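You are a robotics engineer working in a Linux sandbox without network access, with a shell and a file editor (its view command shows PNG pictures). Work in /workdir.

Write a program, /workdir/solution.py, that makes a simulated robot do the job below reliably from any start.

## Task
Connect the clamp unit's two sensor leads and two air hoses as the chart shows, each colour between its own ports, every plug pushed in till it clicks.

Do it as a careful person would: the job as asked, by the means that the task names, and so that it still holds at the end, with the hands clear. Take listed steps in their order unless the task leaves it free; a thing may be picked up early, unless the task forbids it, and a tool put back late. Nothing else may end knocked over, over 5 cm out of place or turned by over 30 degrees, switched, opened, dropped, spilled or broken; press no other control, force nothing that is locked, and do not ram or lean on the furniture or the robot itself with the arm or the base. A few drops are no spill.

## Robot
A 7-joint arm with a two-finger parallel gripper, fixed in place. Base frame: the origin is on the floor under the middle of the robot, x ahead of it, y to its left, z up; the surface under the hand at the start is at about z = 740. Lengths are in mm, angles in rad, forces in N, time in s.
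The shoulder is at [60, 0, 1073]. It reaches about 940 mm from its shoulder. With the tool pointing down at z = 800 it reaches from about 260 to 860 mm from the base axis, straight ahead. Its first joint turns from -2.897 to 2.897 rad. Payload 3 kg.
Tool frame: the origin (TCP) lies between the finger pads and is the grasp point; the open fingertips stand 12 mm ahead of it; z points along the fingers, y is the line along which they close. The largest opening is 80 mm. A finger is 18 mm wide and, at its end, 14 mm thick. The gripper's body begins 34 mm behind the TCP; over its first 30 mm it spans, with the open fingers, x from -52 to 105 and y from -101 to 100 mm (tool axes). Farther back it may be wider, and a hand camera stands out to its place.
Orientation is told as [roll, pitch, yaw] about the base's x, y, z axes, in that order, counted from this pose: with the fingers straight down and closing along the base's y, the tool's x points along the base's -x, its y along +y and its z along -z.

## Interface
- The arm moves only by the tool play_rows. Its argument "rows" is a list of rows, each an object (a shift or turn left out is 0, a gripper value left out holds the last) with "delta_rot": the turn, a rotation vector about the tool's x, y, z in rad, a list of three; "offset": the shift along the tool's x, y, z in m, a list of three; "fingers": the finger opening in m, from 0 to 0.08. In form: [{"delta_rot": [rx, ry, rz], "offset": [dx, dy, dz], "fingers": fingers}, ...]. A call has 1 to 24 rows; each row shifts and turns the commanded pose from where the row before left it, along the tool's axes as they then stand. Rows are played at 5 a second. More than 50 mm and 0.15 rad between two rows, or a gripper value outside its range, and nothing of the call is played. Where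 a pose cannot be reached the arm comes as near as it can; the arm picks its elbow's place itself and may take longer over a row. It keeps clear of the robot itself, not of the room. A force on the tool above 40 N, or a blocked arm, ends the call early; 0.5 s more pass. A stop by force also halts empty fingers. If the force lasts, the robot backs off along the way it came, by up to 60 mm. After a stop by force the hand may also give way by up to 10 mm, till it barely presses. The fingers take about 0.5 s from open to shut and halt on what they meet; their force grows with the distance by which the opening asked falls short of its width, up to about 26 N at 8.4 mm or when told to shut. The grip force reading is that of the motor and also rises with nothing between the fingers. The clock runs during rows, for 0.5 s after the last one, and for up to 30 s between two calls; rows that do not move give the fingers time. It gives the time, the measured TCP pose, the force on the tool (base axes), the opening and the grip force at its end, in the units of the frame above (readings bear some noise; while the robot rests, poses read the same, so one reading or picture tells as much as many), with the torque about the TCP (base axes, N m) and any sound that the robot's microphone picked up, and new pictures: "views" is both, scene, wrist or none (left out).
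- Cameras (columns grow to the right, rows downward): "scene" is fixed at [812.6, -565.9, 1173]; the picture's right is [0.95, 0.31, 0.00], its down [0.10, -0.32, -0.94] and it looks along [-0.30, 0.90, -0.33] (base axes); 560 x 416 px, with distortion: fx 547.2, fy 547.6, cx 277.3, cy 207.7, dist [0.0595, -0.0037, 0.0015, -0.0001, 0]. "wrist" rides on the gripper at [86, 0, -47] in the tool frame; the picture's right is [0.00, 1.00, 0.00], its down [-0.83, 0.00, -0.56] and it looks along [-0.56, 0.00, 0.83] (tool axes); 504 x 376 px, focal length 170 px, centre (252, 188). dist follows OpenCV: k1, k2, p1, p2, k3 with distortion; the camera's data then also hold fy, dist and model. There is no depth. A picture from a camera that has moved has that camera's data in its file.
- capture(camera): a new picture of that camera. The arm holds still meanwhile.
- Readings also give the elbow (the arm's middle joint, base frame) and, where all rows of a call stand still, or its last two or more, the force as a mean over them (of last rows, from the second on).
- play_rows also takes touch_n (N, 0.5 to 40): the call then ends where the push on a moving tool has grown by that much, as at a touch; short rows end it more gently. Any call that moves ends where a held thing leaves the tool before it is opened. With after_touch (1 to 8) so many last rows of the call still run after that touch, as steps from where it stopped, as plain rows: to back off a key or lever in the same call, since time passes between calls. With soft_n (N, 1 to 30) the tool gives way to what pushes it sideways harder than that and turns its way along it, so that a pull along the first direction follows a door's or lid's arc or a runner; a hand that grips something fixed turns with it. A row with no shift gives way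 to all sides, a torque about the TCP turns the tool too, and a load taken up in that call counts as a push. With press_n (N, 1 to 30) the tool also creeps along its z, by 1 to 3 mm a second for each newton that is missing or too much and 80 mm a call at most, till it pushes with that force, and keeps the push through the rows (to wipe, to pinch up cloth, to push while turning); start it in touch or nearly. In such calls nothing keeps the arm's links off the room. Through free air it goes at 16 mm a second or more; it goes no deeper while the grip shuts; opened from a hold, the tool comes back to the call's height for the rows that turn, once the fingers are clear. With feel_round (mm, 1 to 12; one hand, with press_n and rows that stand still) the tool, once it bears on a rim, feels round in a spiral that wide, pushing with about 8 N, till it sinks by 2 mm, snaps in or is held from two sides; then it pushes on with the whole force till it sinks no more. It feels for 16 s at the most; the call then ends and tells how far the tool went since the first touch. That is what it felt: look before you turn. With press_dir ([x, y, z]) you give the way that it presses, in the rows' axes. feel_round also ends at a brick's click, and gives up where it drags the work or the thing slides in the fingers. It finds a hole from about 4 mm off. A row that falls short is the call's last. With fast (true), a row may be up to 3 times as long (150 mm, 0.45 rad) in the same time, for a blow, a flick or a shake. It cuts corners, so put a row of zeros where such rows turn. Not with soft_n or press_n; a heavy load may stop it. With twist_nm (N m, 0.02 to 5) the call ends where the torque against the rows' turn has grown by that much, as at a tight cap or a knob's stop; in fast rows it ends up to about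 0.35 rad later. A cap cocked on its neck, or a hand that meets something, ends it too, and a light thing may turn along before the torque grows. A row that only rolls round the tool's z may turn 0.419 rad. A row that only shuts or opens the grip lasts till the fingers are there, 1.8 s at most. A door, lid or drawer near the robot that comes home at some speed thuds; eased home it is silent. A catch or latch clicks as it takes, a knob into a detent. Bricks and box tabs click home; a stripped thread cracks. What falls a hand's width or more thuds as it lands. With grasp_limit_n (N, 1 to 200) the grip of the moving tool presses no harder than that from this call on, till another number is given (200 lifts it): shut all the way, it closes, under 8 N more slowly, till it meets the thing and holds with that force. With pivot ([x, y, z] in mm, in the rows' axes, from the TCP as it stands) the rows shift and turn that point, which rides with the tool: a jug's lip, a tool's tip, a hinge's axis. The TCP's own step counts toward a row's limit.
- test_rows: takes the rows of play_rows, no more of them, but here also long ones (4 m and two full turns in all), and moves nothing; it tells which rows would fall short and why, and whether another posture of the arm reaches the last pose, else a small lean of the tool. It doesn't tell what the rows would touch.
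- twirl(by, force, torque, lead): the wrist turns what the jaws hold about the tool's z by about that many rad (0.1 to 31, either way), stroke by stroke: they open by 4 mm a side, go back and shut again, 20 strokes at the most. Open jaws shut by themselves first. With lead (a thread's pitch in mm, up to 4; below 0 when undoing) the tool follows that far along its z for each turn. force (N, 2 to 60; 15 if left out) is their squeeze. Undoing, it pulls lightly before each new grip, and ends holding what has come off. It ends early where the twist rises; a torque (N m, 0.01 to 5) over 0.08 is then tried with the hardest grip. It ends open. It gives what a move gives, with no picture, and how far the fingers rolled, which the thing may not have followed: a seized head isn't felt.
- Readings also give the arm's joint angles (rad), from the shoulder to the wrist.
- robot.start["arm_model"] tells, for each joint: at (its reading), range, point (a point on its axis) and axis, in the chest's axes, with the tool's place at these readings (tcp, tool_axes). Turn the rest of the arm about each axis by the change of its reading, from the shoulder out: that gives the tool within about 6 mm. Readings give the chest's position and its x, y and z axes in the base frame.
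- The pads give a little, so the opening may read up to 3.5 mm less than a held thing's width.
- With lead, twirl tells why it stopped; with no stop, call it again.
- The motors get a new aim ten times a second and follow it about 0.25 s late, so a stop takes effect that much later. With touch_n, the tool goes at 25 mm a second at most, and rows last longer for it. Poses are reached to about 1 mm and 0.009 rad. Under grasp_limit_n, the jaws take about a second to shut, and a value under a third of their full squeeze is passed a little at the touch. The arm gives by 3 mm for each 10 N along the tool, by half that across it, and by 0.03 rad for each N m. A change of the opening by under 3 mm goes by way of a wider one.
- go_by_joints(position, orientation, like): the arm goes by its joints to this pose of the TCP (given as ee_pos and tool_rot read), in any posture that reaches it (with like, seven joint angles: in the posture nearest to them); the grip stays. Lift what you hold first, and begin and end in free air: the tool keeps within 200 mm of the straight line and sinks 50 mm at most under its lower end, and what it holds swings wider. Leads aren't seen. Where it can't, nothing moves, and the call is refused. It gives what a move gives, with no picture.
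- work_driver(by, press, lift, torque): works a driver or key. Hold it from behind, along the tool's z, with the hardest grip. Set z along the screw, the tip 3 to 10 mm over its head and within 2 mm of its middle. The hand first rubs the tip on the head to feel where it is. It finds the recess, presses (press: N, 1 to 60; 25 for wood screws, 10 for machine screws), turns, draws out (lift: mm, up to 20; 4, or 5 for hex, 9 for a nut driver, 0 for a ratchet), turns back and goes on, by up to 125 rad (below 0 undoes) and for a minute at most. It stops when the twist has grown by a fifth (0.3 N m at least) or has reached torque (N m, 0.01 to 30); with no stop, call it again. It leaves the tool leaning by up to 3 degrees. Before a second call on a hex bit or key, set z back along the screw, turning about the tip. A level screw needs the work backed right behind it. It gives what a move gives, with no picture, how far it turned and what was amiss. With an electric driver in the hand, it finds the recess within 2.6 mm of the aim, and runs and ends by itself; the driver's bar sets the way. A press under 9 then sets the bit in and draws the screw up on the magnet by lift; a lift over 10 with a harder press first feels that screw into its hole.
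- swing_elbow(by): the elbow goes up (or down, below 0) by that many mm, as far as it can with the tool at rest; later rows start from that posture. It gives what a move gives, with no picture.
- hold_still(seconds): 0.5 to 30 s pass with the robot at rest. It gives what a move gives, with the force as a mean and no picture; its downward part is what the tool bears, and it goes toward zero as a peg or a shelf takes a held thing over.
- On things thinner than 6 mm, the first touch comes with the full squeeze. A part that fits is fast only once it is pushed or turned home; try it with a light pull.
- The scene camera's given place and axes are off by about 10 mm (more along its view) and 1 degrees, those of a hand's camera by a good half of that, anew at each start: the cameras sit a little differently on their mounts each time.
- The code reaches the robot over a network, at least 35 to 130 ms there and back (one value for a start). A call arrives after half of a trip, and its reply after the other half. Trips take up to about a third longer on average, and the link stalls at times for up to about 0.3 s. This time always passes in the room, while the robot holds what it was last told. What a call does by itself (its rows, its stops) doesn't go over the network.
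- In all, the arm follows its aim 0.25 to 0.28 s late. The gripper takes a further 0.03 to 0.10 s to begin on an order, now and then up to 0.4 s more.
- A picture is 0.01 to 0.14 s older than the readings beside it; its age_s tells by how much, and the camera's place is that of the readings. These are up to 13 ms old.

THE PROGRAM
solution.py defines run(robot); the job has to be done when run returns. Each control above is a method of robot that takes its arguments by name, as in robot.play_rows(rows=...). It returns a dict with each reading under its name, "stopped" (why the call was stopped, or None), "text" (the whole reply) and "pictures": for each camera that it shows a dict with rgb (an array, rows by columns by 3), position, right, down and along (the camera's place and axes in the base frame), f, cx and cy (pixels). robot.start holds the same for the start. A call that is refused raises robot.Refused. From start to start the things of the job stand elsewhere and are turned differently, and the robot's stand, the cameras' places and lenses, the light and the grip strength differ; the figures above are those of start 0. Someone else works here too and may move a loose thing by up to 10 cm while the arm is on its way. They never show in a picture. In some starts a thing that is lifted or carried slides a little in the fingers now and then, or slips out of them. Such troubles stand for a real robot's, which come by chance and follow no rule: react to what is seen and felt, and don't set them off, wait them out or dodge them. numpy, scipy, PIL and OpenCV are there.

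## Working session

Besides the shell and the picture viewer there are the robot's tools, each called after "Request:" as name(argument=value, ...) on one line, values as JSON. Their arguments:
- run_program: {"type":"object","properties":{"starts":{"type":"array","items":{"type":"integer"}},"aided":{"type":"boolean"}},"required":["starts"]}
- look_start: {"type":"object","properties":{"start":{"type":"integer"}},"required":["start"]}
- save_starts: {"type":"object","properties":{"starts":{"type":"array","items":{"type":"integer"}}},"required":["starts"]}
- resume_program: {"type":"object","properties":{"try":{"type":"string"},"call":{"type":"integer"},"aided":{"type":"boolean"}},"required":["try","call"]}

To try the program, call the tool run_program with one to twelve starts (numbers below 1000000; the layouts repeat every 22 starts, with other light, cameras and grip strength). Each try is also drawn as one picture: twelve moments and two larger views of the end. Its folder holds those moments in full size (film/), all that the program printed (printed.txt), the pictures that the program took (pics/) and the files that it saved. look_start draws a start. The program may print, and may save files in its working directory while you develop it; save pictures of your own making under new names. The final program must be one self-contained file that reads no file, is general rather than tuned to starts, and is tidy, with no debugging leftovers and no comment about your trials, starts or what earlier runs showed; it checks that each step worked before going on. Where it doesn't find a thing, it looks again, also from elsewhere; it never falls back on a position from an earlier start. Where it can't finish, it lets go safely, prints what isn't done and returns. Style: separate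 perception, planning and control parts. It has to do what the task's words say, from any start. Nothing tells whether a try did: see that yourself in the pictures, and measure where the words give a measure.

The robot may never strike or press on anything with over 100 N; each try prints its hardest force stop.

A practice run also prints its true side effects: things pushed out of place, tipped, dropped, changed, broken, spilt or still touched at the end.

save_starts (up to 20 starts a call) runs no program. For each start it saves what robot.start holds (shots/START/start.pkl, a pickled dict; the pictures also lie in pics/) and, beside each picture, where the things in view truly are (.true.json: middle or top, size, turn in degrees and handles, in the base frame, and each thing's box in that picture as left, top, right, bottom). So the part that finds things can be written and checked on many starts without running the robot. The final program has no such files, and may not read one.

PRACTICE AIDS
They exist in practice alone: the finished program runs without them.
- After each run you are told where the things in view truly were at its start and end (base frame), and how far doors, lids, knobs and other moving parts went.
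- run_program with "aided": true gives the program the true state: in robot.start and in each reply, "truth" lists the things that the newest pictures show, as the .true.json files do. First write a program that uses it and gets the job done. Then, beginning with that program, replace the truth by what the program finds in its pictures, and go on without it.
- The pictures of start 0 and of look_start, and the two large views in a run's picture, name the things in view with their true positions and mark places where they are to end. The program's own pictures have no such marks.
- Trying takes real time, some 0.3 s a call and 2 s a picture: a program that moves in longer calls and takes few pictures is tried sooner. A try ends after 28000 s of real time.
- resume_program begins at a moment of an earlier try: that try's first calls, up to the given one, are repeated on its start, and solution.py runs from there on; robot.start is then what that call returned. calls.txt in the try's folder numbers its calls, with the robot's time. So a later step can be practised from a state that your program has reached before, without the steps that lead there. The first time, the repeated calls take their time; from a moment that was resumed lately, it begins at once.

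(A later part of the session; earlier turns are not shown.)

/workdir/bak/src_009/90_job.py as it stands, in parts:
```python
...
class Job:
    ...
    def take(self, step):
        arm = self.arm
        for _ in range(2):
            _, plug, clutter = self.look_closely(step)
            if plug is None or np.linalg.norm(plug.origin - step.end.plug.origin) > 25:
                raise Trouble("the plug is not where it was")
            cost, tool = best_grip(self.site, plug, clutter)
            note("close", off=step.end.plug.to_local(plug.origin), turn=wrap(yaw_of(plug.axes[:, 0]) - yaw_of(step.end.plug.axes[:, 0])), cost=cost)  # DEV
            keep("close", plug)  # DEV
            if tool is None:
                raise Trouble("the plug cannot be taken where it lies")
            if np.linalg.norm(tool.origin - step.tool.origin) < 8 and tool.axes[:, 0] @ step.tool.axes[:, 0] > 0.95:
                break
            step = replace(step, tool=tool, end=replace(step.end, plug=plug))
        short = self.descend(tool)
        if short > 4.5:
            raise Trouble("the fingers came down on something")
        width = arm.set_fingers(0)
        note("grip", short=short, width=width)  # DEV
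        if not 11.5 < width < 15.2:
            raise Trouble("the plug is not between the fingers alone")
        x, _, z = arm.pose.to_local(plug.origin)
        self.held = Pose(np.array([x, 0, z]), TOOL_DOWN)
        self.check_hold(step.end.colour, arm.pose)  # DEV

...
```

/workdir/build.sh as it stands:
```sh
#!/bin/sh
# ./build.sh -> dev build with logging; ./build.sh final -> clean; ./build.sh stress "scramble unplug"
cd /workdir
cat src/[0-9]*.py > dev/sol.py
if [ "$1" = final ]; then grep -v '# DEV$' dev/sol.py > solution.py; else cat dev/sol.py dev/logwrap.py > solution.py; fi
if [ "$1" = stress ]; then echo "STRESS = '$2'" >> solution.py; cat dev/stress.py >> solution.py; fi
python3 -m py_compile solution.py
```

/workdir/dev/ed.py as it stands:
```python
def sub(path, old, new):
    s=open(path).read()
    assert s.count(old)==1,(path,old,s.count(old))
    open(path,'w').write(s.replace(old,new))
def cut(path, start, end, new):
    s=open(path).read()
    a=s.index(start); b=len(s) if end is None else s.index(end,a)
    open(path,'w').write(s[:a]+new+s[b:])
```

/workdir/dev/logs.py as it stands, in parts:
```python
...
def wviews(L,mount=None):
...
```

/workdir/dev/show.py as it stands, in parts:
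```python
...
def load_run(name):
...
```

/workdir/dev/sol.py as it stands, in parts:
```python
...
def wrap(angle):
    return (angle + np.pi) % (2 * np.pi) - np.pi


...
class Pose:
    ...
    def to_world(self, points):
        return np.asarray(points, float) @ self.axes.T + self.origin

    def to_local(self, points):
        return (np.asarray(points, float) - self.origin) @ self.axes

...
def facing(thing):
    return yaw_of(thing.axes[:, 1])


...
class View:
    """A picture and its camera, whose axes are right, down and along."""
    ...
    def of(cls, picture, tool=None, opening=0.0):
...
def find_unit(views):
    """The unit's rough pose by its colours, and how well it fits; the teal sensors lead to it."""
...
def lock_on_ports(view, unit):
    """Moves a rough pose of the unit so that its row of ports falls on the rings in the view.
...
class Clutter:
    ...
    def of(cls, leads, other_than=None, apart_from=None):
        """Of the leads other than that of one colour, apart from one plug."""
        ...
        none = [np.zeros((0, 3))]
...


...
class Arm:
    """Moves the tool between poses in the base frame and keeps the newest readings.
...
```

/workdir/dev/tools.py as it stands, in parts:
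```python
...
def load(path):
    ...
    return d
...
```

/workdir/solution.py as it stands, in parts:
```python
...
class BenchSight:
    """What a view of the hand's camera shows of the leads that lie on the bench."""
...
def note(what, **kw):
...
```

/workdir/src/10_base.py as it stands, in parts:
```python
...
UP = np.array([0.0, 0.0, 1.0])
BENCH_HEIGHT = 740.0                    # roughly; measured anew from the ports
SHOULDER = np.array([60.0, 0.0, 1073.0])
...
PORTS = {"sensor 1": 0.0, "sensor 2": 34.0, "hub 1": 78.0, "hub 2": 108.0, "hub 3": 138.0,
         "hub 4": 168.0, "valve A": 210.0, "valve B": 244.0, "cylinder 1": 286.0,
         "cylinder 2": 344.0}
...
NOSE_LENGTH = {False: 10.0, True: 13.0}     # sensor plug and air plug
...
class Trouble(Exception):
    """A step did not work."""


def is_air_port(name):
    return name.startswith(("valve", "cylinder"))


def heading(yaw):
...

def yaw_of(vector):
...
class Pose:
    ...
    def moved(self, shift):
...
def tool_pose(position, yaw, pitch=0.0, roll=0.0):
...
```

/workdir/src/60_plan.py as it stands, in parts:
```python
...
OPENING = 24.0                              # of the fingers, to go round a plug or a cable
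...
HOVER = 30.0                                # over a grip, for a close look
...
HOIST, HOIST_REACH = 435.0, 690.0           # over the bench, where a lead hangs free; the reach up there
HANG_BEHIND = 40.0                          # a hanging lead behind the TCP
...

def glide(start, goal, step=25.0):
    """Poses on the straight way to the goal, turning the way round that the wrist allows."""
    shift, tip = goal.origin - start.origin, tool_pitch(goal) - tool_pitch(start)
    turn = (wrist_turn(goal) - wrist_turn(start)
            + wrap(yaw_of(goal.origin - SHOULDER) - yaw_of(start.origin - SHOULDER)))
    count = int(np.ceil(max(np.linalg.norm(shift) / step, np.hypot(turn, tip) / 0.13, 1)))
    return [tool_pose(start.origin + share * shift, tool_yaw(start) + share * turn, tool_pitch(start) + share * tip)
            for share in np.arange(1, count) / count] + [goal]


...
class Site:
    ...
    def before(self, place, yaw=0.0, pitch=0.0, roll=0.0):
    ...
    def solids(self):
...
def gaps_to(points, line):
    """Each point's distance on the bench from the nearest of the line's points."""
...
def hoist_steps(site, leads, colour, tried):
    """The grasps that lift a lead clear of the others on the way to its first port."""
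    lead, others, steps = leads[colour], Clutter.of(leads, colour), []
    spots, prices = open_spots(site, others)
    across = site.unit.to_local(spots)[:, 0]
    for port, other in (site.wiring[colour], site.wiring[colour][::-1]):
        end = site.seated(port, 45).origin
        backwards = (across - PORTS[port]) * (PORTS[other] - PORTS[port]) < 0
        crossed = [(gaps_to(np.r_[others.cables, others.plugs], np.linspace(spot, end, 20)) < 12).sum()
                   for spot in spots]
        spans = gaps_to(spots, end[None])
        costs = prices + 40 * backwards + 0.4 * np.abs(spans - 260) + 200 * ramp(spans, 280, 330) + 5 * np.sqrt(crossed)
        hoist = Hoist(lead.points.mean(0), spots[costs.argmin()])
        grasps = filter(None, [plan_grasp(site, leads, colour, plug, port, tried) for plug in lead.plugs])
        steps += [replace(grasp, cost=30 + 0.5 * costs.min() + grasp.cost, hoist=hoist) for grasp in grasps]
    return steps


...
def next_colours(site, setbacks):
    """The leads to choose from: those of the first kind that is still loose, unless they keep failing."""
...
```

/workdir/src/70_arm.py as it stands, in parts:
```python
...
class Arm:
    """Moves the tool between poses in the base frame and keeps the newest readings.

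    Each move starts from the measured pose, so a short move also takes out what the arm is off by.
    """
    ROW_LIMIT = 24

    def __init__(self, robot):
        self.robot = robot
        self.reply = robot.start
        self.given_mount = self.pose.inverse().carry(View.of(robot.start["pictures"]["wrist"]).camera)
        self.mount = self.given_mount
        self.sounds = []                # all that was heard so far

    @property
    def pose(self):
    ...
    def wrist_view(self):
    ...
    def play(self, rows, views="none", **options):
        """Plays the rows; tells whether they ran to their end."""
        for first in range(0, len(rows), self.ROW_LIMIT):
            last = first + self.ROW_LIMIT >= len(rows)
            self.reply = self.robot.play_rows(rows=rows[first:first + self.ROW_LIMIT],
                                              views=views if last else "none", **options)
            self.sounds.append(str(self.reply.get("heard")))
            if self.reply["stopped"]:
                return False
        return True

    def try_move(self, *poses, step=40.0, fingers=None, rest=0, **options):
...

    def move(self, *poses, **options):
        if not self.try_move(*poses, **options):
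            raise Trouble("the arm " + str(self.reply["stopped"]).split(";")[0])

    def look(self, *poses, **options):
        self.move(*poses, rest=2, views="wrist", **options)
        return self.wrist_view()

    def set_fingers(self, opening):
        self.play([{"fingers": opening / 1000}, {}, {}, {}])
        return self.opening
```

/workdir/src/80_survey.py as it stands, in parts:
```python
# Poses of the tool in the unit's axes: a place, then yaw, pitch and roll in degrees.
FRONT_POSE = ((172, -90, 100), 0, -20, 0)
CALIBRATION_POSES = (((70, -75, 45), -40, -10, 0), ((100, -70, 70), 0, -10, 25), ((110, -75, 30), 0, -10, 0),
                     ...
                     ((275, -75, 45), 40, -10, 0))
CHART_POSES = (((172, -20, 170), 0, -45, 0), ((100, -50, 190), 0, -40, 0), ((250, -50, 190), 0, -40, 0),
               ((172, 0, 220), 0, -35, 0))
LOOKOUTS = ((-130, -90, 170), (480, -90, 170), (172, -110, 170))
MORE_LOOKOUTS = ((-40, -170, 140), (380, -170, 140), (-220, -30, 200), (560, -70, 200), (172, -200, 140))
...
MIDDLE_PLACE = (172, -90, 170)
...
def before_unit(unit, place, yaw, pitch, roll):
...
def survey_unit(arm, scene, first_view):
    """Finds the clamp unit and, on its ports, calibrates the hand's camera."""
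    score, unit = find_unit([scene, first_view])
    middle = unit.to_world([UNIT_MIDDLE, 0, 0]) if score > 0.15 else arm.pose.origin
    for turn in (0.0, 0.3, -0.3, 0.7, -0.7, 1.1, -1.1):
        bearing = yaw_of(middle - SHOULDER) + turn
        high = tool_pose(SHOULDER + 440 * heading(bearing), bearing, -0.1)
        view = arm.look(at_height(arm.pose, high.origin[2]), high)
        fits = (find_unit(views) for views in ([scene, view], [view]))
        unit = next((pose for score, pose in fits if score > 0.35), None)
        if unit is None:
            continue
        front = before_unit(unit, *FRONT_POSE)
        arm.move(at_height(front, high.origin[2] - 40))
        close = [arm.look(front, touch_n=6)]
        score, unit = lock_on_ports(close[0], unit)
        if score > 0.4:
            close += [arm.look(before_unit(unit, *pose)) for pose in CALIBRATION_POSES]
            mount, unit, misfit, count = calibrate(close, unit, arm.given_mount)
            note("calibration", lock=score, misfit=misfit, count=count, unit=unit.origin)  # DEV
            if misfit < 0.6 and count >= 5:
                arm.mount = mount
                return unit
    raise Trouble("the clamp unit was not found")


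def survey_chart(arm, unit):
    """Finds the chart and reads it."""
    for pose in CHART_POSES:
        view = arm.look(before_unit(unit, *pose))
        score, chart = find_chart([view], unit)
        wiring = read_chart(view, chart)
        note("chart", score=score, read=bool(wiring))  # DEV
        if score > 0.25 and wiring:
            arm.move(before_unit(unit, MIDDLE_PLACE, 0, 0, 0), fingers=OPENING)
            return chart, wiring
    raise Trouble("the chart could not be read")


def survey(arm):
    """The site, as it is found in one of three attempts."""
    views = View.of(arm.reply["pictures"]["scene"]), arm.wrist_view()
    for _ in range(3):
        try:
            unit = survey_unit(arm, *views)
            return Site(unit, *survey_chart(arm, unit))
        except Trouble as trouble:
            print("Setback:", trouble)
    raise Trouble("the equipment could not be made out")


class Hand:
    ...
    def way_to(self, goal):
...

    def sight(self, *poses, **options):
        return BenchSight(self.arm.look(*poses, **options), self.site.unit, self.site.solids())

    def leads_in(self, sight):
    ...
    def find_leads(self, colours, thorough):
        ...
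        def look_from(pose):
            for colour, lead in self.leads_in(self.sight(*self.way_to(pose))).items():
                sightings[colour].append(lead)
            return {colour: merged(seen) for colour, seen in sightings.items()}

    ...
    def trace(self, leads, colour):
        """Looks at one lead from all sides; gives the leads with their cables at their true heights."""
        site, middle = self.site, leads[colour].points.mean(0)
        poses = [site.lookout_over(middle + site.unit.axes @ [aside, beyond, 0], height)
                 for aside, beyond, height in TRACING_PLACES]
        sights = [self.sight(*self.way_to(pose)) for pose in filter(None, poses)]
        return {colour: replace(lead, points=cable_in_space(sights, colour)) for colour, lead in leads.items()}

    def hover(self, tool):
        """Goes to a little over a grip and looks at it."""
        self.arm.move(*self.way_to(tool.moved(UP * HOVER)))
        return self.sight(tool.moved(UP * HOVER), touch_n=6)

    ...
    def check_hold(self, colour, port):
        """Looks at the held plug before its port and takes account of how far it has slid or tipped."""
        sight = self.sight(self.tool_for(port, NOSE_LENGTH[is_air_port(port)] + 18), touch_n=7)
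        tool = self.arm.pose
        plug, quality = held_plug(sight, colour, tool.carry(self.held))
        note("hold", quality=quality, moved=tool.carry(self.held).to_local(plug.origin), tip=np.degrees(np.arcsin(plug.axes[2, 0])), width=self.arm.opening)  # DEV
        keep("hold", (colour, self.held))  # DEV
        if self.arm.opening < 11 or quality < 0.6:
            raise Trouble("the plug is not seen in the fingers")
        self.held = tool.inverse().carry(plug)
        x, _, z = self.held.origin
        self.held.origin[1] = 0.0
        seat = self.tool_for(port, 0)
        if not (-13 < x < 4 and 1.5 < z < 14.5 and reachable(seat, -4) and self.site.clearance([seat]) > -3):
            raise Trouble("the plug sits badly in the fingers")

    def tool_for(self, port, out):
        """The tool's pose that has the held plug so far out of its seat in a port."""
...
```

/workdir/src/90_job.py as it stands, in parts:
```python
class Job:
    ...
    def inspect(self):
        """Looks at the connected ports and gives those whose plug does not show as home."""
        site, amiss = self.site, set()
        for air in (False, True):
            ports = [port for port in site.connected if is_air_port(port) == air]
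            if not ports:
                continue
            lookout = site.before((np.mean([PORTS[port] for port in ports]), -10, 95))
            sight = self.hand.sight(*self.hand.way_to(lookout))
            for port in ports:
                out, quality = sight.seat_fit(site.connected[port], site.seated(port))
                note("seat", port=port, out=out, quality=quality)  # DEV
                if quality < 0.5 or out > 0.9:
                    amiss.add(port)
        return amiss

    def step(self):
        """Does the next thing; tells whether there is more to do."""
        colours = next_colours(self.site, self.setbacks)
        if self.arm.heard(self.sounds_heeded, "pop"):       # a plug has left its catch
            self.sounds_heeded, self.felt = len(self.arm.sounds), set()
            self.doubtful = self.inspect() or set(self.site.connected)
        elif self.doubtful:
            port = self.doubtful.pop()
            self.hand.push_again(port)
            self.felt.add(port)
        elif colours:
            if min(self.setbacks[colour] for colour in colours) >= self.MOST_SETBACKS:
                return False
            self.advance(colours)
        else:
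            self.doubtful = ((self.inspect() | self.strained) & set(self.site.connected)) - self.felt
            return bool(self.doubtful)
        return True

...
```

```bash
cd /workdir/dev; python3 - <<'E'
import pickle,re,glob,os,numpy as np
for d in sorted(glob.glob('/workdir/runs/01[4-9]_*')+glob.glob('/workdir/runs/02*')):
    try: L=pickle.load(open(d+'/log.pkl','rb'))
    except Exception as e: continue
    J=np.array([eval(re.search(r'joint angles: (\[.*?\])',l[2]['text']).group(1)) for l in L if 'text' in l[2] and 'joint angles' in l[2]['text']])
    short=[i for i,l in enumerate(L) if 'out of reach' in l[2].get('text','')]
    print(os.path.basename(d),'j5 %.2f..%.2f j6 %.2f..%.2f j3 %.2f..%.2f j2 %.2f..%.2f'%(J[:,4].min(),J[:,4].max(),J[:,5].min(),J[:,5].max(),J[:,2].min(),J[:,2].max(),J[:,1].min(),J[:,1].max()),len(short),short[:8])
E
```

```text
014_start10 j5 -0.58..0.88 j6 -0.34..1.40 j3 -0.82..0.63 j2 -0.38..1.25 0 []
014_start16 j5 -0.18..1.09 j6 -0.47..1.40 j3 -0.93..0.97 j2 -0.44..1.21 0 []
014_start17 j5 -0.63..2.23 j6 0.08..1.32 j3 -1.14..0.60 j2 -0.40..1.23 0 []
014_start18 j5 -0.56..0.57 j6 -0.33..1.46 j3 -0.52..0.73 j2 -0.39..1.27 0 []
014_start2 j5 -0.38..2.23 j6 0.11..1.32 j3 -1.15..0.37 j2 -0.43..0.89 0 []
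014_start3 j5 -0.77..0.77 j6 -0.33..1.41 j3 -0.74..0.82 j2 -0.41..1.17 0 []
014_start8 j5 -0.05..1.82 j6 -0.07..1.32 j3 -0.78..0.58 j2 -0.38..1.13 0 []
014_start9 j5 -0.15..0.80 j6 -0.14..1.59 j3 -0.87..0.21 j2 -0.38..1.24 0 []
015_start15 j5 -0.21..2.31 j6 -0.02..1.33 j3 -0.90..0.40 j2 -0.38..1.02 0 []
015_start23 j5 -0.27..2.69 j6 0.02..1.46 j3 -1.89..0.25 j2 -0.39..1.20 0 []
015_start24 j5 -0.29..2.29 j6 0.09..1.33 j3 -1.07..0.30 j2 -0.41..0.90 0 []
015_start31 j5 -0.14..0.92 j6 -0.12..1.43 j3 -0.86..0.19 j2 -0.39..1.26 0 []
015_start37 j5 -0.31..2.22 j6 0.02..1.32 j3 -0.96..0.32 j2 -0.76..0.99 0 []
015_start39 j5 -1.04..2.26 j6 0.06..1.32 j3 -1.07..1.31 j2 -0.41..1.29 0 []
015_start8 j5 -0.06..1.82 j6 -0.24..1.32 j3 -0.88..0.58 j2 -0.38..1.13 0 []
015_start9 j5 -0.61..0.78 j6 -0.14..1.44 j3 -0.74..0.59 j2 -0.38..1.24 0 []
016_start9 j5 -0.22..0.41 j6 0.40..1.26 j3 -0.41..0.24 j2 0.38..1.26 0 []
017_start0 j5 -1.06..1.97 j6 0.02..1.40 j3 -0.87..1.08 j2 -0.38..1.05 0 []
017_start12 j5 -1.16..1.00 j6 -0.57..1.38 j3 -0.81..1.32 j2 -0.66..1.02 0 []
017_start13 j5 -0.50..0.83 j6 -0.43..1.41 j3 -0.73..1.25 j2 -0.44..1.21 0 []
017_start4 j5 -0.46..2.35 j6 0.03..1.84 j3 -1.03..2.57 j2 -1.53..0.38 0 []
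017_start7 j5 -0.53..0.95 j6 -0.53..1.34 j3 -0.85..1.20 j2 -0.38..0.88 0 []
017_start9 j5 -0.13..0.82 j6 -0.15..1.45 j3 -0.75..0.21 j2 -0.38..1.25 0 []
018_start1 j5 -1.74..2.61 j6 0.01..1.60 j3 -2.60..0.41 j2 -1.66..1.16 9 [90, 91, 92, 93, 185, 244, 248, 336]
018_start10 j5 -0.58..1.00 j6 -0.35..1.36 j3 -0.96..0.60 j2 -0.38..1.29 0 []
018_start15 j5 -0.20..2.29 j6 -0.01..1.32 j3 -0.92..0.40 j2 -0.38..1.00 0 []
018_start16 j5 -0.77..1.10 j6 -0.49..1.52 j3 -0.93..1.03 j2 -0.44..1.24 0 []
018_start17 j5 -0.45..2.28 j6 -0.03..1.32 j3 -1.15..0.55 j2 -0.41..1.25 0 []
018_start18 j5 -0.52..0.62 j6 -0.33..1.38 j3 -0.55..0.76 j2 -0.39..1.26 0 []
018_start2 j5 -0.71..2.25 j6 -0.14..1.33 j3 -2.15..0.47 j2 -0.66..0.98 0 []
018_start3 j5 -0.78..0.64 j6 -0.32..1.50 j3 -0.59..0.84 j2 -0.41..1.21 0 []
019_start1 j5 -0.11..2.61 j6 0.03..1.43 j3 -1.89..0.03 j2 -0.39..1.17 0 []
019_start11 j5 -0.72..2.27 j6 0.08..1.02 j3 -1.10..0.71 j2 -0.39..1.08 0 []
019_start14 j5 -0.45..0.81 j6 -0.30..1.13 j3 -0.76..0.89 j2 -0.40..1.20 0 []
019_start18 j5 -0.52..0.62 j6 -0.34..1.46 j3 -0.56..0.77 j2 -0.39..1.28 0 []
019_start19 j5 -0.18..0.96 j6 -0.38..1.14 j3 -0.90..0.50 j2 -0.40..0.94 0 []
019_start2 j5 -0.34..2.22 j6 0.08..1.34 j3 -1.15..0.31 j2 -0.49..0.88 0 []
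019_start5 j5 -0.10..1.05 j6 -0.45..1.35 j3 -0.89..0.92 j2 -0.39..1.23 0 []
019_start6 j5 -0.30..1.94 j6 -0.01..1.32 j3 -0.92..0.35 j2 -0.40..1.27 0 []
020_start0 j5 -0.89..1.94 j6 0.01..1.47 j3 -0.88..1.01 j2 -0.38..1.25 0 []
020_start12 j5 -0.68..0.94 j6 -0.46..1.31 j3 -0.94..1.22 j2 -0.66..1.10 0 []
020_start15 j5 -0.40..2.29 j6 -0.01..1.37 j3 -0.90..0.41 j2 -0.38..1.10 0 []
020_start16 j5 -0.32..1.04 j6 -0.47..1.39 j3 -0.91..0.95 j2 -0.44..1.23 0 []
020_start17 j5 -1.40..2.25 j6 0.09..1.39 j3 -1.13..2.07 j2 -0.41..1.34 0 []
020_start3 j5 -0.80..0.89 j6 -0.33..1.38 j3 -1.20..0.86 j2 -0.41..1.28 0 []
020_start8 j5 -0.48..1.79 j6 -0.06..1.57 j3 -0.99..0.57 j2 -0.38..1.28 0 []
020_start9 j5 -0.71..0.76 j6 -0.14..1.84 j3 -0.74..0.62 j2 -0.38..1.34 1 [153]
021_start44 j5 -0.48..1.98 j6 0.05..1.18 j3 -0.89..0.47 j2 -0.38..1.02 0 []
021_start45 j5 -1.22..2.88 j6 -0.58..1.33 j3 -1.00..2.41 j2 -1.11..0.95 438 [12, 13, 14, 15, 16, 17, 18, 19]
021_start46 j5 -1.25..2.40 j6 0.03..1.46 j3 -1.04..2.57 j2 -1.14..1.00 0 []
021_start47 j5 -0.22..0.83 j6 -0.37..1.39 j3 -0.76..0.68 j2 -0.38..1.12 0 []
021_start48 j5 -0.68..2.31 j6 0.06..1.18 j3 -1.06..0.83 j2 -0.37..1.25 0 []
021_start49 j5 -0.61..1.08 j6 -0.34..1.34 j3 -1.09..0.63 j2 -0.42..1.30 0 []
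021_start50 j5 -0.20..1.96 j6 0.08..1.31 j3 -0.91..0.19 j2 -0.39..1.23 0 []
021_start51 j5 -0.20..2.72 j6 -0.04..1.11 j3 -1.64..0.21 j2 -0.41..1.14 0 []
021_start52 j5 -0.03..1.32 j6 -0.33..1.40 j3 -0.74..1.13 j2 -0.38..1.13 0 []
021_start53 j5 -0.24..1.06 j6 -0.09..1.44 j3 -0.87..0.13 j2 -0.62..1.26 0 []
```

```bash
cd /workdir/dev; python3 - <<'E'
from show import *
import re,glob,os
L,K,mount,site=load_run('021_start45')
print({k:v for k,v in L[12][2].items() if k not in('pictures','truth','text')})
def where(name):
    L,K,mount,site=load_run(name); prev=False; out=[]
    ez=min(l[2]['elbow'][2] for l in L if 'elbow' in l[2])
    for i,l in enumerate(L):
        if 'joint angles' not in l[2]: continue
        j=l[2]['joint angles']; odd=abs(j[2])>1.4 or abs(j[4])>1.4
        if odd!=prev:
            out.append('%s%d:%s r%.0f z%.0f j3 %.1f j5 %.1f'%('+' if odd else '-',i,[s for s in l[3] if s not in('play','try_move','move','look','sight','run','call')][0],np.hypot(l[2]['ee_pos'][0]-60,l[2]['ee_pos'][1]),l[2]['ee_pos'][2],j[2],j[4]))
        prev=odd
    if out: print(name,'elbow z>=%.0f'%ez,' | '.join(out[:8]),len(out))
for d in sorted(glob.glob('/workdir/runs/01[7-9]_*')+glob.glob('/workdir/runs/02*')): where(os.path.basename(d))
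for name,idx in (('018_start1',range(86,95)),('020_start9',(152,153)),('017_start12',range(0,14))):
    L,K,mount,site=load_run(name)
    for i in idx:
        r=L[i][2]; m=re.search(r'out of reach.*',r['text'])
        print(name,i,[s for s in L[i][3] if s not in('play','try_move','move','look','sight','run','call')][:1],np.round(r['ee_pos']),np.round(r['tool_rot'],2),r['joint angles'],m and m.group(0)[45:150])
E
```

```text
{'stopped': None, 'time': 36.7, 'ee_pos': [438.6, 305.8, 961.4], 'tool_rot': [-0.003, -0.353, 0.785], 'wrist_force': [0.7, 0.6, -0.7], 'torque': [-0.01, 0.01, 0.0], 'grip_width': 23.7, 'finger_force': 0.0, 'joint angles': [-0.106, 0.314, 0.927, 2.063, 2.683, -0.571, -2.824], 'elbow': [210.2, 50.6, 1359.3], 'out of reach, approached as far as the arm can': 'row 4 (row 4: joint 6 at its end (1 is at the shoulder); short by 8.0 mm and 0.087 rad)', "joints allow a turn about the tool's z of": [5.061, -0.873], 'chest position': [0.1, 0.0, 1072.9], 'chest axes': [[1.0, 0.0, 0.0], [0.0, 1.0, 0.0], [0.0, 0.0, 1.0]]}
017_start0 elbow z>=1159 +11:survey_chart r592 z962 j3 0.2 j5 2.0 | -12:survey_chart r524 z962 j3 -0.1 j5 0.0 2
017_start4 elbow z>=1049 +11:survey_chart r533 z963 j3 0.7 j5 2.4 | -12:survey_chart r463 z962 j3 0.9 j5 0.2 | +13:look_from r495 z960 j3 1.6 j5 0.2 | -137:carry r476 z1175 j3 1.0 j5 0.5 | +139:carry r511 z823 j3 1.7 j5 1.6 | -155:carry r416 z1175 j3 0.9 j5 0.9 | +156:carry r562 z824 j3 1.8 j5 1.4 | -165:look_from r444 z961 j3 1.4 j5 1.2 13
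018_start1 elbow z>=1037 +11:survey_chart r526 z963 j3 0.1 j5 2.6 | -14:look_from r658 z895 j3 -1.1 j5 0.9 | +30:look_from r515 z964 j3 -1.5 j5 0.8 | -31:hover r480 z837 j3 -1.1 j5 1.0 | +42:look_from r517 z961 j3 -1.5 j5 0.7 | -43:hover r510 z839 j3 -0.9 j5 1.2 | +44:hover r507 z785 j3 -0.7 j5 1.4 | -45:descend r508 z780 j3 -0.8 j5 1.0 40
018_start15 elbow z>=1176 +11:survey_chart r581 z961 j3 0.4 j5 2.3 | -12:survey_chart r513 z963 j3 -0.3 j5 0.0 2
018_start17 elbow z>=1095 +11:survey_chart r532 z961 j3 -0.2 j5 2.3 | -12:survey_chart r463 z963 j3 -0.1 j5 -0.0 2
018_start2 elbow z>=1187 +11:survey_chart r532 z961 j3 -0.5 j5 2.2 | -12:survey_chart r463 z961 j3 -0.3 j5 -0.0 | +300:look_from r494 z962 j3 -1.6 j5 0.8 | -302:look_from r611 z961 j3 -1.0 j5 0.6 | +356:look_from r494 z961 j3 -1.6 j5 0.3 | -359:look_from r389 z931 j3 -0.7 j5 -0.3 | +399:look_from r609 z961 j3 -2.1 j5 -0.5 | -400:look_from r389 z933 j3 -0.7 j5 -0.3 22
019_start1 elbow z>=1146 +11:survey_chart r525 z963 j3 0.0 j5 2.6 | -14:look_from r658 z895 j3 -1.1 j5 0.9 | +28:look_from r517 z964 j3 -1.5 j5 0.8 | -29:look_from r657 z895 j3 -1.1 j5 0.9 | +46:look_from r519 z960 j3 -1.5 j5 0.8 | -47:hover r480 z836 j3 -1.1 j5 0.9 | +59:look_from r517 z962 j3 -1.5 j5 0.7 | -60:hover r460 z837 j3 -1.1 j5 0.8 23
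019_start11 elbow z>=1148 +11:survey_chart r532 z960 j3 0.1 j5 2.3 | -12:survey_chart r464 z963 j3 0.2 j5 0.0 2
019_start2 elbow z>=1213 +11:survey_chart r532 z961 j3 -0.5 j5 2.2 | -12:survey_chart r462 z961 j3 -0.3 j5 -0.1 2
019_start6 elbow z>=1091 +11:survey_chart r590 z962 j3 0.0 j5 1.9 | -12:survey_chart r525 z964 j3 -0.4 j5 0.1 2
020_start0 elbow z>=1096 +11:survey_chart r593 z961 j3 0.2 j5 1.9 | -12:survey_chart r524 z962 j3 -0.2 j5 0.0 2
020_start15 elbow z>=1143 +11:survey_chart r581 z961 j3 0.4 j5 2.3 | -12:survey_chart r513 z963 j3 -0.3 j5 0.0 2
020_start17 elbow z>=1081 +11:survey_chart r533 z962 j3 -0.2 j5 2.3 | -12:survey_chart r463 z963 j3 -0.1 j5 -0.0 | +206:look_from r445 z963 j3 2.0 j5 -0.4 | -207:look_from r535 z896 j3 1.1 j5 -0.6 | +225:_stress_run r465 z961 j3 1.8 j5 -0.5 | -226:_unplug r540 z839 j3 0.9 j5 -0.7 | +270:trace r426 z933 j3 1.9 j5 -0.5 | -272:trace r510 z933 j3 1.3 j5 -0.6 22
020_start8 elbow z>=1094 +11:survey_chart r642 z962 j3 0.6 j5 1.8 | -12:survey_chart r572 z961 j3 -0.2 j5 0.1 2
021_start44 elbow z>=1168 +11:survey_chart r593 z960 j3 0.4 j5 2.0 | -12:survey_chart r525 z963 j3 0.1 j5 -0.0 2
021_start45 elbow z>=1160 +11:survey_chart r526 z963 j3 0.5 j5 2.8 | -629:look_from r370 z785 j3 0.9 j5 1.1 | +755:look_from r435 z961 j3 2.0 j5 -0.5 | -756:look_from r666 z896 j3 0.8 j5 -0.7 | +758:look_from r483 z961 j3 2.2 j5 -0.1 | -776:look_from r434 z961 j3 1.2 j5 0.6 | +777:look_from r523 z897 j3 2.1 j5 0.5 7
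021_start46 elbow z>=1153 +11:survey_chart r533 z962 j3 0.7 j5 2.4 | -12:survey_chart r462 z962 j3 1.0 j5 0.2 | +13:look_from r495 z963 j3 1.6 j5 0.3 | -23:carry r501 z824 j3 1.2 j5 -1.2 | +31:look_from r496 z963 j3 1.6 j5 -0.9 | -33:hover r403 z836 j3 1.3 j5 -1.1 | +48:look_from r443 z962 j3 1.9 j5 -0.6 | -49:look_from r505 z897 j3 1.1 j5 -0.5 16
021_start48 elbow z>=1094 +11:survey_chart r532 z962 j3 0.3 j5 2.3 | -12:survey_chart r464 z962 j3 0.5 j5 0.1 2
021_start50 elbow z>=1099 +11:survey_chart r594 z963 j3 0.2 j5 2.0 | -12:survey_chart r523 z962 j3 -0.3 j5 0.0 2
021_start51 elbow z>=1152 +11:survey_chart r572 z963 j3 -0.2 j5 2.7 | -13:look_from r588 z961 j3 -1.3 j5 0.8 | +110:descend r566 z779 j3 -0.9 j5 1.4 | -115:carry r569 z823 j3 -0.9 j5 1.3 | +123:look_from r481 z961 j3 -1.6 j5 0.7 | -124:look_from r659 z895 j3 -1.0 j5 0.8 | +140:look_from r482 z962 j3 -1.6 j5 0.6 | -141:look_from r547 z896 j3 -1.1 j5 0.7 9
018_start1 86 ['let_go'] [344. 336. 855.] [ 0.   -0.    0.34] [2.337, 0.693, -1.349, 2.513, 1.072, 0.785, -0.206] None
018_start1 87 ['set_fingers'] [344. 336. 856.] [ 0.   -0.    0.34] [2.337, 0.693, -1.351, 2.513, 1.07, 0.787, -0.206] None
018_start1 88 ['look_from'] [204. 499. 962.] [0.   0.   0.78] [2.724, 0.684, -1.52, 2.241, 0.82, 1.038, -0.058] None
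018_start1 89 ['look_from'] [248. 392. 896.] [0.   0.   0.79] [2.742, 0.618, -1.539, 2.545, 0.92, 0.819, -0.309] None
018_start1 90 ['trace'] [221. 397. 904.] [0.   0.   0.79] [2.857, 0.635, -1.597, 2.562, 0.918, 0.843, -0.25] n: row 4 (row 4: the arm would meet the robot's body; short by 14.0 mm and 0.0 rad)
018_start1 91 ['trace'] [222. 397. 904.] [0.   0.   0.79] [2.857, 0.634, -1.597, 2.56, 0.918, 0.843, -0.25] n: row 3 (row 3: the arm would meet the robot's body; short by 22.0 mm and 0.0 rad)
018_start1 92 ['trace'] [222. 396. 905.] [0.   0.   0.79] [2.857, 0.663, -1.602, 2.559, 0.942, 0.867, -0.269] n: row 3 (row 3: the arm would meet the robot's body; short by 23.0 mm and 0.0 rad)
018_start1 93 ['trace'] [227. 398. 914.] [0.   0.   0.79] [2.859, 0.689, -1.628, 2.545, 0.942, 0.906, -0.279] n: row 3 (row 3: the arm would meet the robot's body; short by 14.0 mm and 0.0 rad)
018_start1 94 ['hover'] [214. 330. 838.] [ 0.   -0.    0.27] [2.803, 0.607, -1.433, 2.737, 1.152, 0.665, 0.075] None
020_start9 152 ['carry'] [ 721.  240. 1176.] [ 0.   -0.    0.57] [0.653, 0.569, -0.49, 1.047, 0.257, 1.58, -0.34] None
020_start9 153 ['carry'] [ 768.  202. 1175.] [0.   0.   0.76] [0.382, 0.909, -0.393, 0.426, 0.319, 1.836, -0.539] n: row 3 (row 3: the arm is stretched; short by 10.0 mm and 0.035 rad)
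017_start12 0 [] [ 402.   64. 1107.] [0. 0. 0.] [0.178, -0.66, 0.007, 2.594, 0.005, 1.208, 0.182] None
017_start12 1 ['survey_unit'] [ 380.  299. 1073.] [-0.   -0.1   0.74] [0.52, -0.391, 0.22, 2.492, 0.105, 0.937, -0.075] None
017_start12 2 ['survey_unit'] [ 462.  328. 1034.] [ 0.   -0.35  0.83] [0.524, -0.173, 0.159, 2.484, 0.168, 0.489, -0.284] None
017_start12 3 ['survey_unit'] [458. 320. 892.] [-0.   -0.35  0.83] [0.518, 0.143, 0.187, 2.576, 0.25, 0.075, -0.379] None
017_start12 4 ['survey_unit'] [393. 403. 840.] [ 0.   -0.17  0.08] [1.21, 0.326, -0.305, 2.396, -0.099, 0.321, 0.941] None
017_start12 5 ['survey_unit'] [414. 386. 863.] [ 0.44 -0.18  0.77] [0.288, 0.297, 0.487, 2.37, 0.757, 0.456, -0.74] None
017_start12 6 ['survey_unit'] [420. 375. 825.] [-0.   -0.17  0.77] [0.859, 0.34, -0.045, 2.435, 0.03, 0.199, 0.019] None
017_start12 7 ['survey_unit'] [494. 361. 891.] [0.   0.27 0.77] [0.763, 0.422, -0.068, 1.936, 0.014, 1.052, -0.082] None
017_start12 8 ['survey_unit'] [512. 281. 827.] [-0.01 -0.18  0.77] [0.579, 0.36, -0.009, 2.395, 0.152, 0.216, -0.347] None
017_start12 9 ['survey_unit'] [515. 282. 863.] [-0.43 -0.18  0.76] [1.415, 0.396, -0.81, 2.4, -0.478, 0.281, 0.396] None
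017_start12 10 ['survey_unit'] [532. 256. 840.] [ 0.   -0.17  1.47] [0.274, 0.349, 0.206, 2.327, 0.188, 0.389, -1.178] None
017_start12 11 ['survey_chart'] [503. 368. 963.] [ 0.   -0.79  0.78] [-0.384, 0.595, 1.325, 2.402, 0.997, -0.567, -1.279] None
017_start12 12 ['survey_chart'] [450. 317. 962.] [-0.    0.    0.78] [0.403, 0.019, 0.279, 2.353, -0.014, 0.77, -0.089] None
017_start12 13 ['look_from'] [238. 534. 962.] [0.   0.   0.78] [0.731, 0.204, 0.529, 2.14, -0.136, 0.827, 0.562] None
```

```bash
cd /workdir; grep -h "calibration" runs/01[4-9]_*/notes.txt runs/02*/notes.txt | awk '{print $3,$4,$5}' | sort | awk '{printf "%s %s %s; ",$1,$2,$3} NR==12{print ""; exit}'; grep -h " chart " runs/01[4-9]_*/notes.txt runs/02*/notes.txt | awk '{print $3,$4}' | sort | uniq -c | head -8; grep -H "calibration" runs/02*/notes.txt | sort -k3 | head -4; cd dev; python3 show.py p 021_start45 "[1,3,6,11]" 2 1.5
```

```text
lock=0.51 misfit=0.13 count=8; lock=0.51 misfit=0.19 count=8; lock=0.61 misfit=0.15 count=8; lock=0.61 misfit=0.17 count=8; lock=0.63 misfit=0.12 count=7; lock=0.64 misfit=0.15 count=7; lock=0.65 misfit=0.18 count=8; lock=0.66 misfit=0.14 count=8; lock=0.68 misfit=0.13 count=7; lock=0.68 misfit=0.14 count=8; lock=0.68 misfit=0.15 count=8; lock=0.68 misfit=0.27 count=8; 
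      1 score=0.57 read=True
      1 score=0.65 read=True
      1 score=0.69 read=True
      1 score=0.70 read=True
      2 score=0.81 read=True
      1 score=0.82 read=True
      1 score=0.83 read=True
      1 score=0.84 read=True
runs/021_start45/notes.txt:10 calibration lock=0.51 misfit=0.19 count=8 unit=[358.4,468.8,792.0]
runs/020_start0/notes.txt:10 calibration lock=0.61 misfit=0.15 count=8 unit=[464.7,433.9,792.0]
runs/020_start8/notes.txt:10 calibration lock=0.64 misfit=0.15 count=7 unit=[499.9,469.5,791.7]
runs/021_start53/notes.txt:10 calibration lock=0.68 misfit=0.14 count=8 unit=[499.9,610.8,791.8]
```

View /workdir/v/a.png

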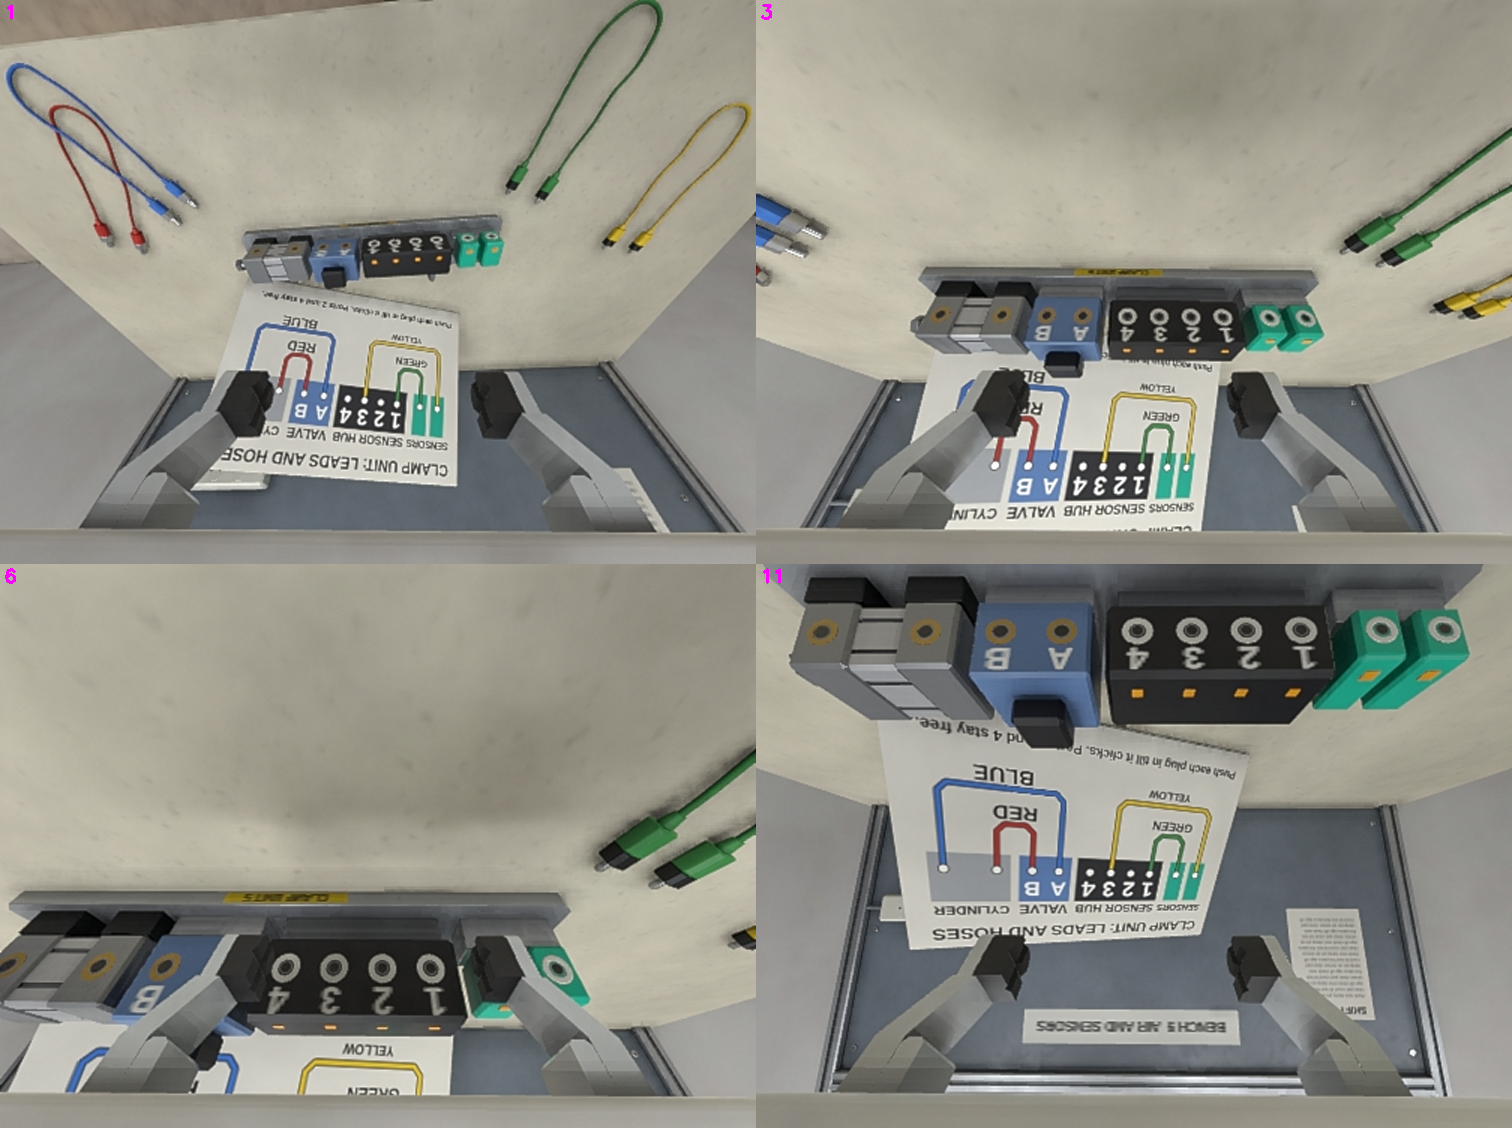

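```bash
cd /workdir/dev; cat logs.py | head -40; python3 - <<'E'
from show import *
import glob,os
names=['021_start45','020_start0','020_start8','021_start53','021_start46','021_start48','021_start50']
for d in glob.glob('/workdir/runs/01[4-9]_*/notes.txt'):
    if 'lock=0.51' in open(d).read() or 'lock=0.61' in open(d).read(): names.append(d.split('/')[-2])
for name in names:
    L,K,mount,site=load_run(name)
    class R: start=dict(L[0][2],pictures={k:dict(p,rgb=cv2.imdecode(p['rgb'],1)) for k,p in L[0][2]['pictures'].items()})
    arm=Arm(R)
    scene=View.of(R.start['pictures']['scene'])
    vs={v.call:v for v in wviews(L[:5],arm.given_mount)}
    s,u=find_unit([scene,vs[1]])
    err=lambda u:(site.unit.to_local(u.to_world([172,0,0]))-[172,0,0]).round(1).tolist()+[round(wrap(facing(u)-facing(site.unit)),3)]
    s1,u1=lock_on_ports(vs[3],u); s2,u2=lock_on_ports(vs[3],u1)
    print(name,'%.2f'%s,err(u),'%.2f'%s1,err(u1),'%.2f'%s2,err(u2))
E
```

```text
import sys,os,glob,pickle,cv2,numpy as np
sys.path.insert(0,'/workdir/dev')
import sol
from sol import *
from tools import save,up,grid,label
def readlog(path):
    if not path.endswith('.pkl'): path=f'/workdir/runs/{path}/log.pkl'
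    L=pickle.load(open(path,'rb'))
    for e in L:
        r=e[2]
        for k,p in (r.get('pictures') or {}).items(): p['rgb']=cv2.imdecode(p['rgb'],1)
    return L
def pose_of(r):
    roll,pitch,yaw=r['tool_rot']; return tool_pose(r['ee_pos'],yaw,pitch,roll)
def wviews(L,mount=None):
    out=[]
    for i,e in enumerate(L):
        r=e[2]
        if 'wrist' in (r.get('pictures') or {}) and 'ee_pos' in r:
            v=View.of(r['pictures']['wrist'],pose_of(r),r['grip_width'])
            if mount is not None: v=v.mounted(mount)
            v.__dict__['call']=i; v.__dict__['truth']=r.get('truth'); v.__dict__['stack']=e[3]
            out.append(v)
    return out
def u8(im): return np.clip(im,0,255).astype(np.uint8)
def calib_log(L,verbose=False):
    V=wviews(L); gm=V[0].tool.inverse().carry(V[0].camera); V=wviews(L,gm)
    sc,unit=find_unit([View.of(L[0][2]['pictures']['scene']),V[1]])
    sl,unit=lock_on_ports(V[2],unit)
    mount,u2,mis,cnt=calibrate(V[2:10],unit,gm)
    if verbose: print(round(sc,2),round(sl,2),unit.origin.round(1),round(mis,3),cnt,u2.origin.round(2),round(facing(u2),4),mount.origin.round(2))
    return mount,u2
def place_of(site, pose):
    x, y, z = site.unit.to_local(pose.origin)
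    sign = -1 if pose.axes[2, 2] < -0.5 else 1
    return "(%.0f,%.0f,%.0fd)" % (x, y, np.degrees(wrap(yaw_of(sign * pose.axes[:, 0]) - facing(site.unit))))
sol.note=lambda *a,**k:None
sol.keep=lambda *a,**k:NoneTraceback (most recent call last):
  File "<stdin>", line 8, in <module>
  File "<stdin>", line 8, in R
cv2.error: OpenCV(4.12.0) /io/opencv/modules/imgcodecs/src/loadsave.cpp:1268: error: (-215:Assertion failed) buf.checkVector(1, CV_8U) > 0 in function 'imdecode_'
```

```bash
cd /workdir/dev; cat > t15.py <<'E'
from show import *
import glob,os
names=['021_start45','020_start0','020_start8','021_start53','021_start46','021_start48','021_start50']
for d in glob.glob('/workdir/runs/01[4-9]_*/notes.txt'):
    if 'lock=0.51' in open(d).read() or 'lock=0.61' in open(d).read(): names.append(d.split('/')[-2])
for name in names:
    L,K,mount,site=load_run(name)
    class R: start=L[0][2]
    arm=Arm(R)
    scene=View.of(R.start['pictures']['scene'])
    vs={v.call:v for v in wviews(L[:5],arm.given_mount)}
    s,u=find_unit([scene,vs[1]])
    err=lambda u:(site.unit.to_local(u.to_world([172,0,0]))-[172,0,0]).round(1).tolist()+[round(wrap(facing(u)-facing(site.unit)),3)]
    s1,u1=lock_on_ports(vs[3],u); s2,u2=lock_on_ports(vs[3],u1)
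    print(name,'%.2f'%s,err(u),'%.2f'%s1,err(u1),'%.2f'%s2,err(u2))
E
python3 t15.py
```

```text
021_start45 0.64 [-6.1, -22.4, 0.0, 0.009] 0.51 [2.8, 5.5, -3.0, -0.004] 0.78 [2.8, 1.9, 0.0, -0.004]
020_start0 0.65 [2.6, -10.1, -0.0, 0.056] 0.61 [4.5, 5.1, -6.0, 0.031] 0.78 [4.5, 5.1, -6.0, 0.031]
020_start8 0.85 [-4.3, -8.6, 0.3, -0.024] 0.64 [-2.5, 2.4, -2.7, -0.011] 0.72 [-2.5, 2.4, -2.7, -0.011]
021_start53 0.74 [7.1, -1.9, 0.2, 0.027] 0.68 [5.3, 7.6, -5.8, -0.011] 0.79 [5.3, 7.6, -5.8, -0.011]
021_start46 0.97 [-9.3, -7.5, -0.3, -0.008] 0.71 [-5.8, -4.0, -3.3, -0.008] 0.74 [-5.8, -4.0, -3.3, -0.008]
021_start48 0.60 [4.2, -2.5, -0.5, -0.042] 0.70 [0.8, 7.5, 2.5, -0.005] 0.75 [0.8, 7.5, 2.5, -0.005]
021_start50 0.51 [-4.4, -8.0, 0.4, 0.008] 0.69 [-2.6, 2.2, -5.6, -0.004] 0.80 [-2.6, 2.2, -5.6, -0.004]
019_start19 0.69 [16.0, -17.5, -0.1, -0.015] 0.51 [-3.5, 9.8, -15.1, 0.01] 0.75 [-3.5, 9.8, -15.1, 0.01]
017_start0 0.64 [3.3, -10.5, -0.4, 0.033] 0.61 [5.0, 5.4, -6.4, 0.033] 0.76 [5.0, 5.4, -6.4, 0.033]
```

```bash
cd /workdir/dev; python3 - <<'E'
from ed import *
B,P,A,S,J=['/workdir/src/'+n for n in('10_base.py','60_plan.py','70_arm.py','80_survey.py','90_job.py')]
sub(B,'''    """A step did not work."""

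''','''    """A step did not work."""


class OutOfReach(Trouble):
    """The arm fell short of a pose."""

''')
sub(P,'''def glide(start, goal, step=25.0):''','''def perch(bearing, pitch=-0.1):
    """A pose high over the bench, well clear of all that stands on it."""
    return tool_pose(SHOULDER + 440 * heading(bearing), bearing, pitch)


def glide(start, goal, step=25.0):''')
sub(P,'''    across = site.unit.to_local(spots)[:, 0]
    for port, other in''','''    prices += 200 * (gaps_to(spots + HANG_BEHIND * site.unit.axes[:, 1], SHOULDER[None]) > HOIST_REACH + 20)
    across = site.unit.to_local(spots)[:, 0]
    for port, other in''')
sub(A,'''    ROW_LIMIT = 24
''','''    ROW_LIMIT = 24
    SWUNG_ROUND = 1.3                   # the angle of the upper arm's or the forearm's roll that is undone
''')
sub(A,'''            if self.reply["stopped"]:
                return False''','''            if self.reply["stopped"] or "out of reach" in self.reply["text"]:
                return False''')
cut(A,'    def move(self','    def set_fingers','''    def move(self, *poses, **options):
        if self.try_move(*poses, **options):
            return
        if self.reply["stopped"]:
            raise Trouble("the arm " + str(self.reply["stopped"]).split(";")[0])
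        raise OutOfReach("the arm fell short of its goal")

    def look(self, *poses, **options):
        self.move(*poses, rest=2, views="wrist", **options)
        return self.wrist_view()

    def look_near(self, *poses):
        """A picture from the last pose, or from as near to it as the arm can reach."""
        try:
            return self.look(*poses)
        except OutOfReach:
            self.play([{}], views="wrist")
            return self.wrist_view()

    def unwind(self):
        """If the elbow has swung aside or the wrist has flipped, goes up and takes the plain posture again."""
        _, _, upper_arm, _, forearm, _, _ = np.abs(self.reply["joint angles"])
        if max(upper_arm, forearm) < self.SWUNG_ROUND:
            return
        bearing = yaw_of(self.pose.origin - SHOULDER)
        lean = -0.7 if forearm > np.pi / 2 else 0.0         # a flipped wrist can bend only a little
        note("unwind", joints=self.reply["joint angles"])  # DEV
        self.try_move(*glide(self.pose, perch(bearing, lean), 40), touch_n=6)
        if self.pose.origin[2] > BENCH_HEIGHT + 200:
            self.reply = self.robot.go_by_joints(position=perch(bearing).origin.tolist(), orientation=[0, 0, bearing],
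                                                 like=[bearing, -0.4, 0, 2.5, 0, 1.0, 0])
        note("unwound", joints=self.reply["joint angles"], stopped=self.reply["stopped"])  # DEV

''')
sub(S,'''FRONT_POSE = ((172, -90, 100), 0, -20, 0)''','''FRONT_POSE = ((172, -90, 100), 0, -15, 0)''')
cut(S,'CHART_POSES =','LOOKOUTS =','''CHART_POSES = (((172, 40, 240), 0, -25, 0), ((90, 10, 240), 0, -25, 0), ((250, 10, 240), 0, -25, 0),
               ((172, 70, 280), 0, -15, 0))
''')
sub(S,'''        bearing = yaw_of(middle - SHOULDER) + turn
        high = tool_pose(SHOULDER + 440 * heading(bearing), bearing, -0.1)
''','''        arm.unwind()
        high = perch(yaw_of(middle - SHOULDER) + turn)
''')
sub(S,'''        score, unit = lock_on_ports(close[0], unit)
        if score > 0.4:
            close += [arm.look(before_unit''','''        for _ in range(2):
            score, unit = lock_on_ports(close[0], unit)
        if score > 0.45:
            close += [arm.look_near(before_unit''')
sub(S,'''        view = arm.look(before_unit(unit, *pose))
        score, chart''','''        view = arm.look_near(before_unit(unit, *pose))
        score, chart''')
sub(S,'''            arm.move(before_unit(unit, MIDDLE_PLACE, 0, 0, 0), fingers=OPENING)
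''','''            arm.unwind()
            arm.move(before_unit(unit, MIDDLE_PLACE, 0, 0, 0), fingers=OPENING)
''')
sub(S,'''        except Trouble as trouble:
            print("Setback:", trouble)
    raise''','''        except (Trouble, arm.robot.Refused) as trouble:
            print("Setback:", trouble)
    raise''')
sub(S,'''    def sight(self, *poses, **options):
        return BenchSight(self.arm.look(*poses, **options), self.site.unit, self.site.solids())
''','''    def sight_from(self, lookout):
        return BenchSight(self.arm.look_near(*self.way_to(lookout)), self.site.unit, self.site.solids())

    def close_sight(self, pose):
        """Edges up to a pose near the bench or the unit, and looks."""
        return BenchSight(self.arm.look(pose, touch_n=7), self.site.unit, self.site.solids())
''')
sub(S,"self.leads_in(self.sight(*self.way_to(pose)))","self.leads_in(self.sight_from(pose))")
sub(S,"[self.sight(*self.way_to(pose)) for pose","[self.sight_from(pose) for pose")
sub(S,"return self.sight(tool.moved(UP * HOVER), touch_n=6)","return self.close_sight(tool.moved(UP * HOVER))")
sub(S,"self.sight(self.tool_for(port, NOSE_LENGTH[is_air_port(port)] + 18), touch_n=7)","self.close_sight(self.tool_for(port, NOSE_LENGTH[is_air_port(port)] + 18))")
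sub(J,'''            lookout = site.before((np.mean([PORTS[port] for port in ports]), -10, 95))
            sight = self.hand.sight(*self.hand.way_to(lookout))
''','''            sight = self.hand.sight_from(site.before((np.mean([PORTS[port] for port in ports]), -10, 95)))
''')
sub(J,'''        colours = next_colours(self.site, self.setbacks)
''','''        self.arm.unwind()
        colours = next_colours(self.site, self.setbacks)
''')
E
cd /workdir; ./build.sh; grep -n "\.sight(" solution.py
```

```text
(no output)
```

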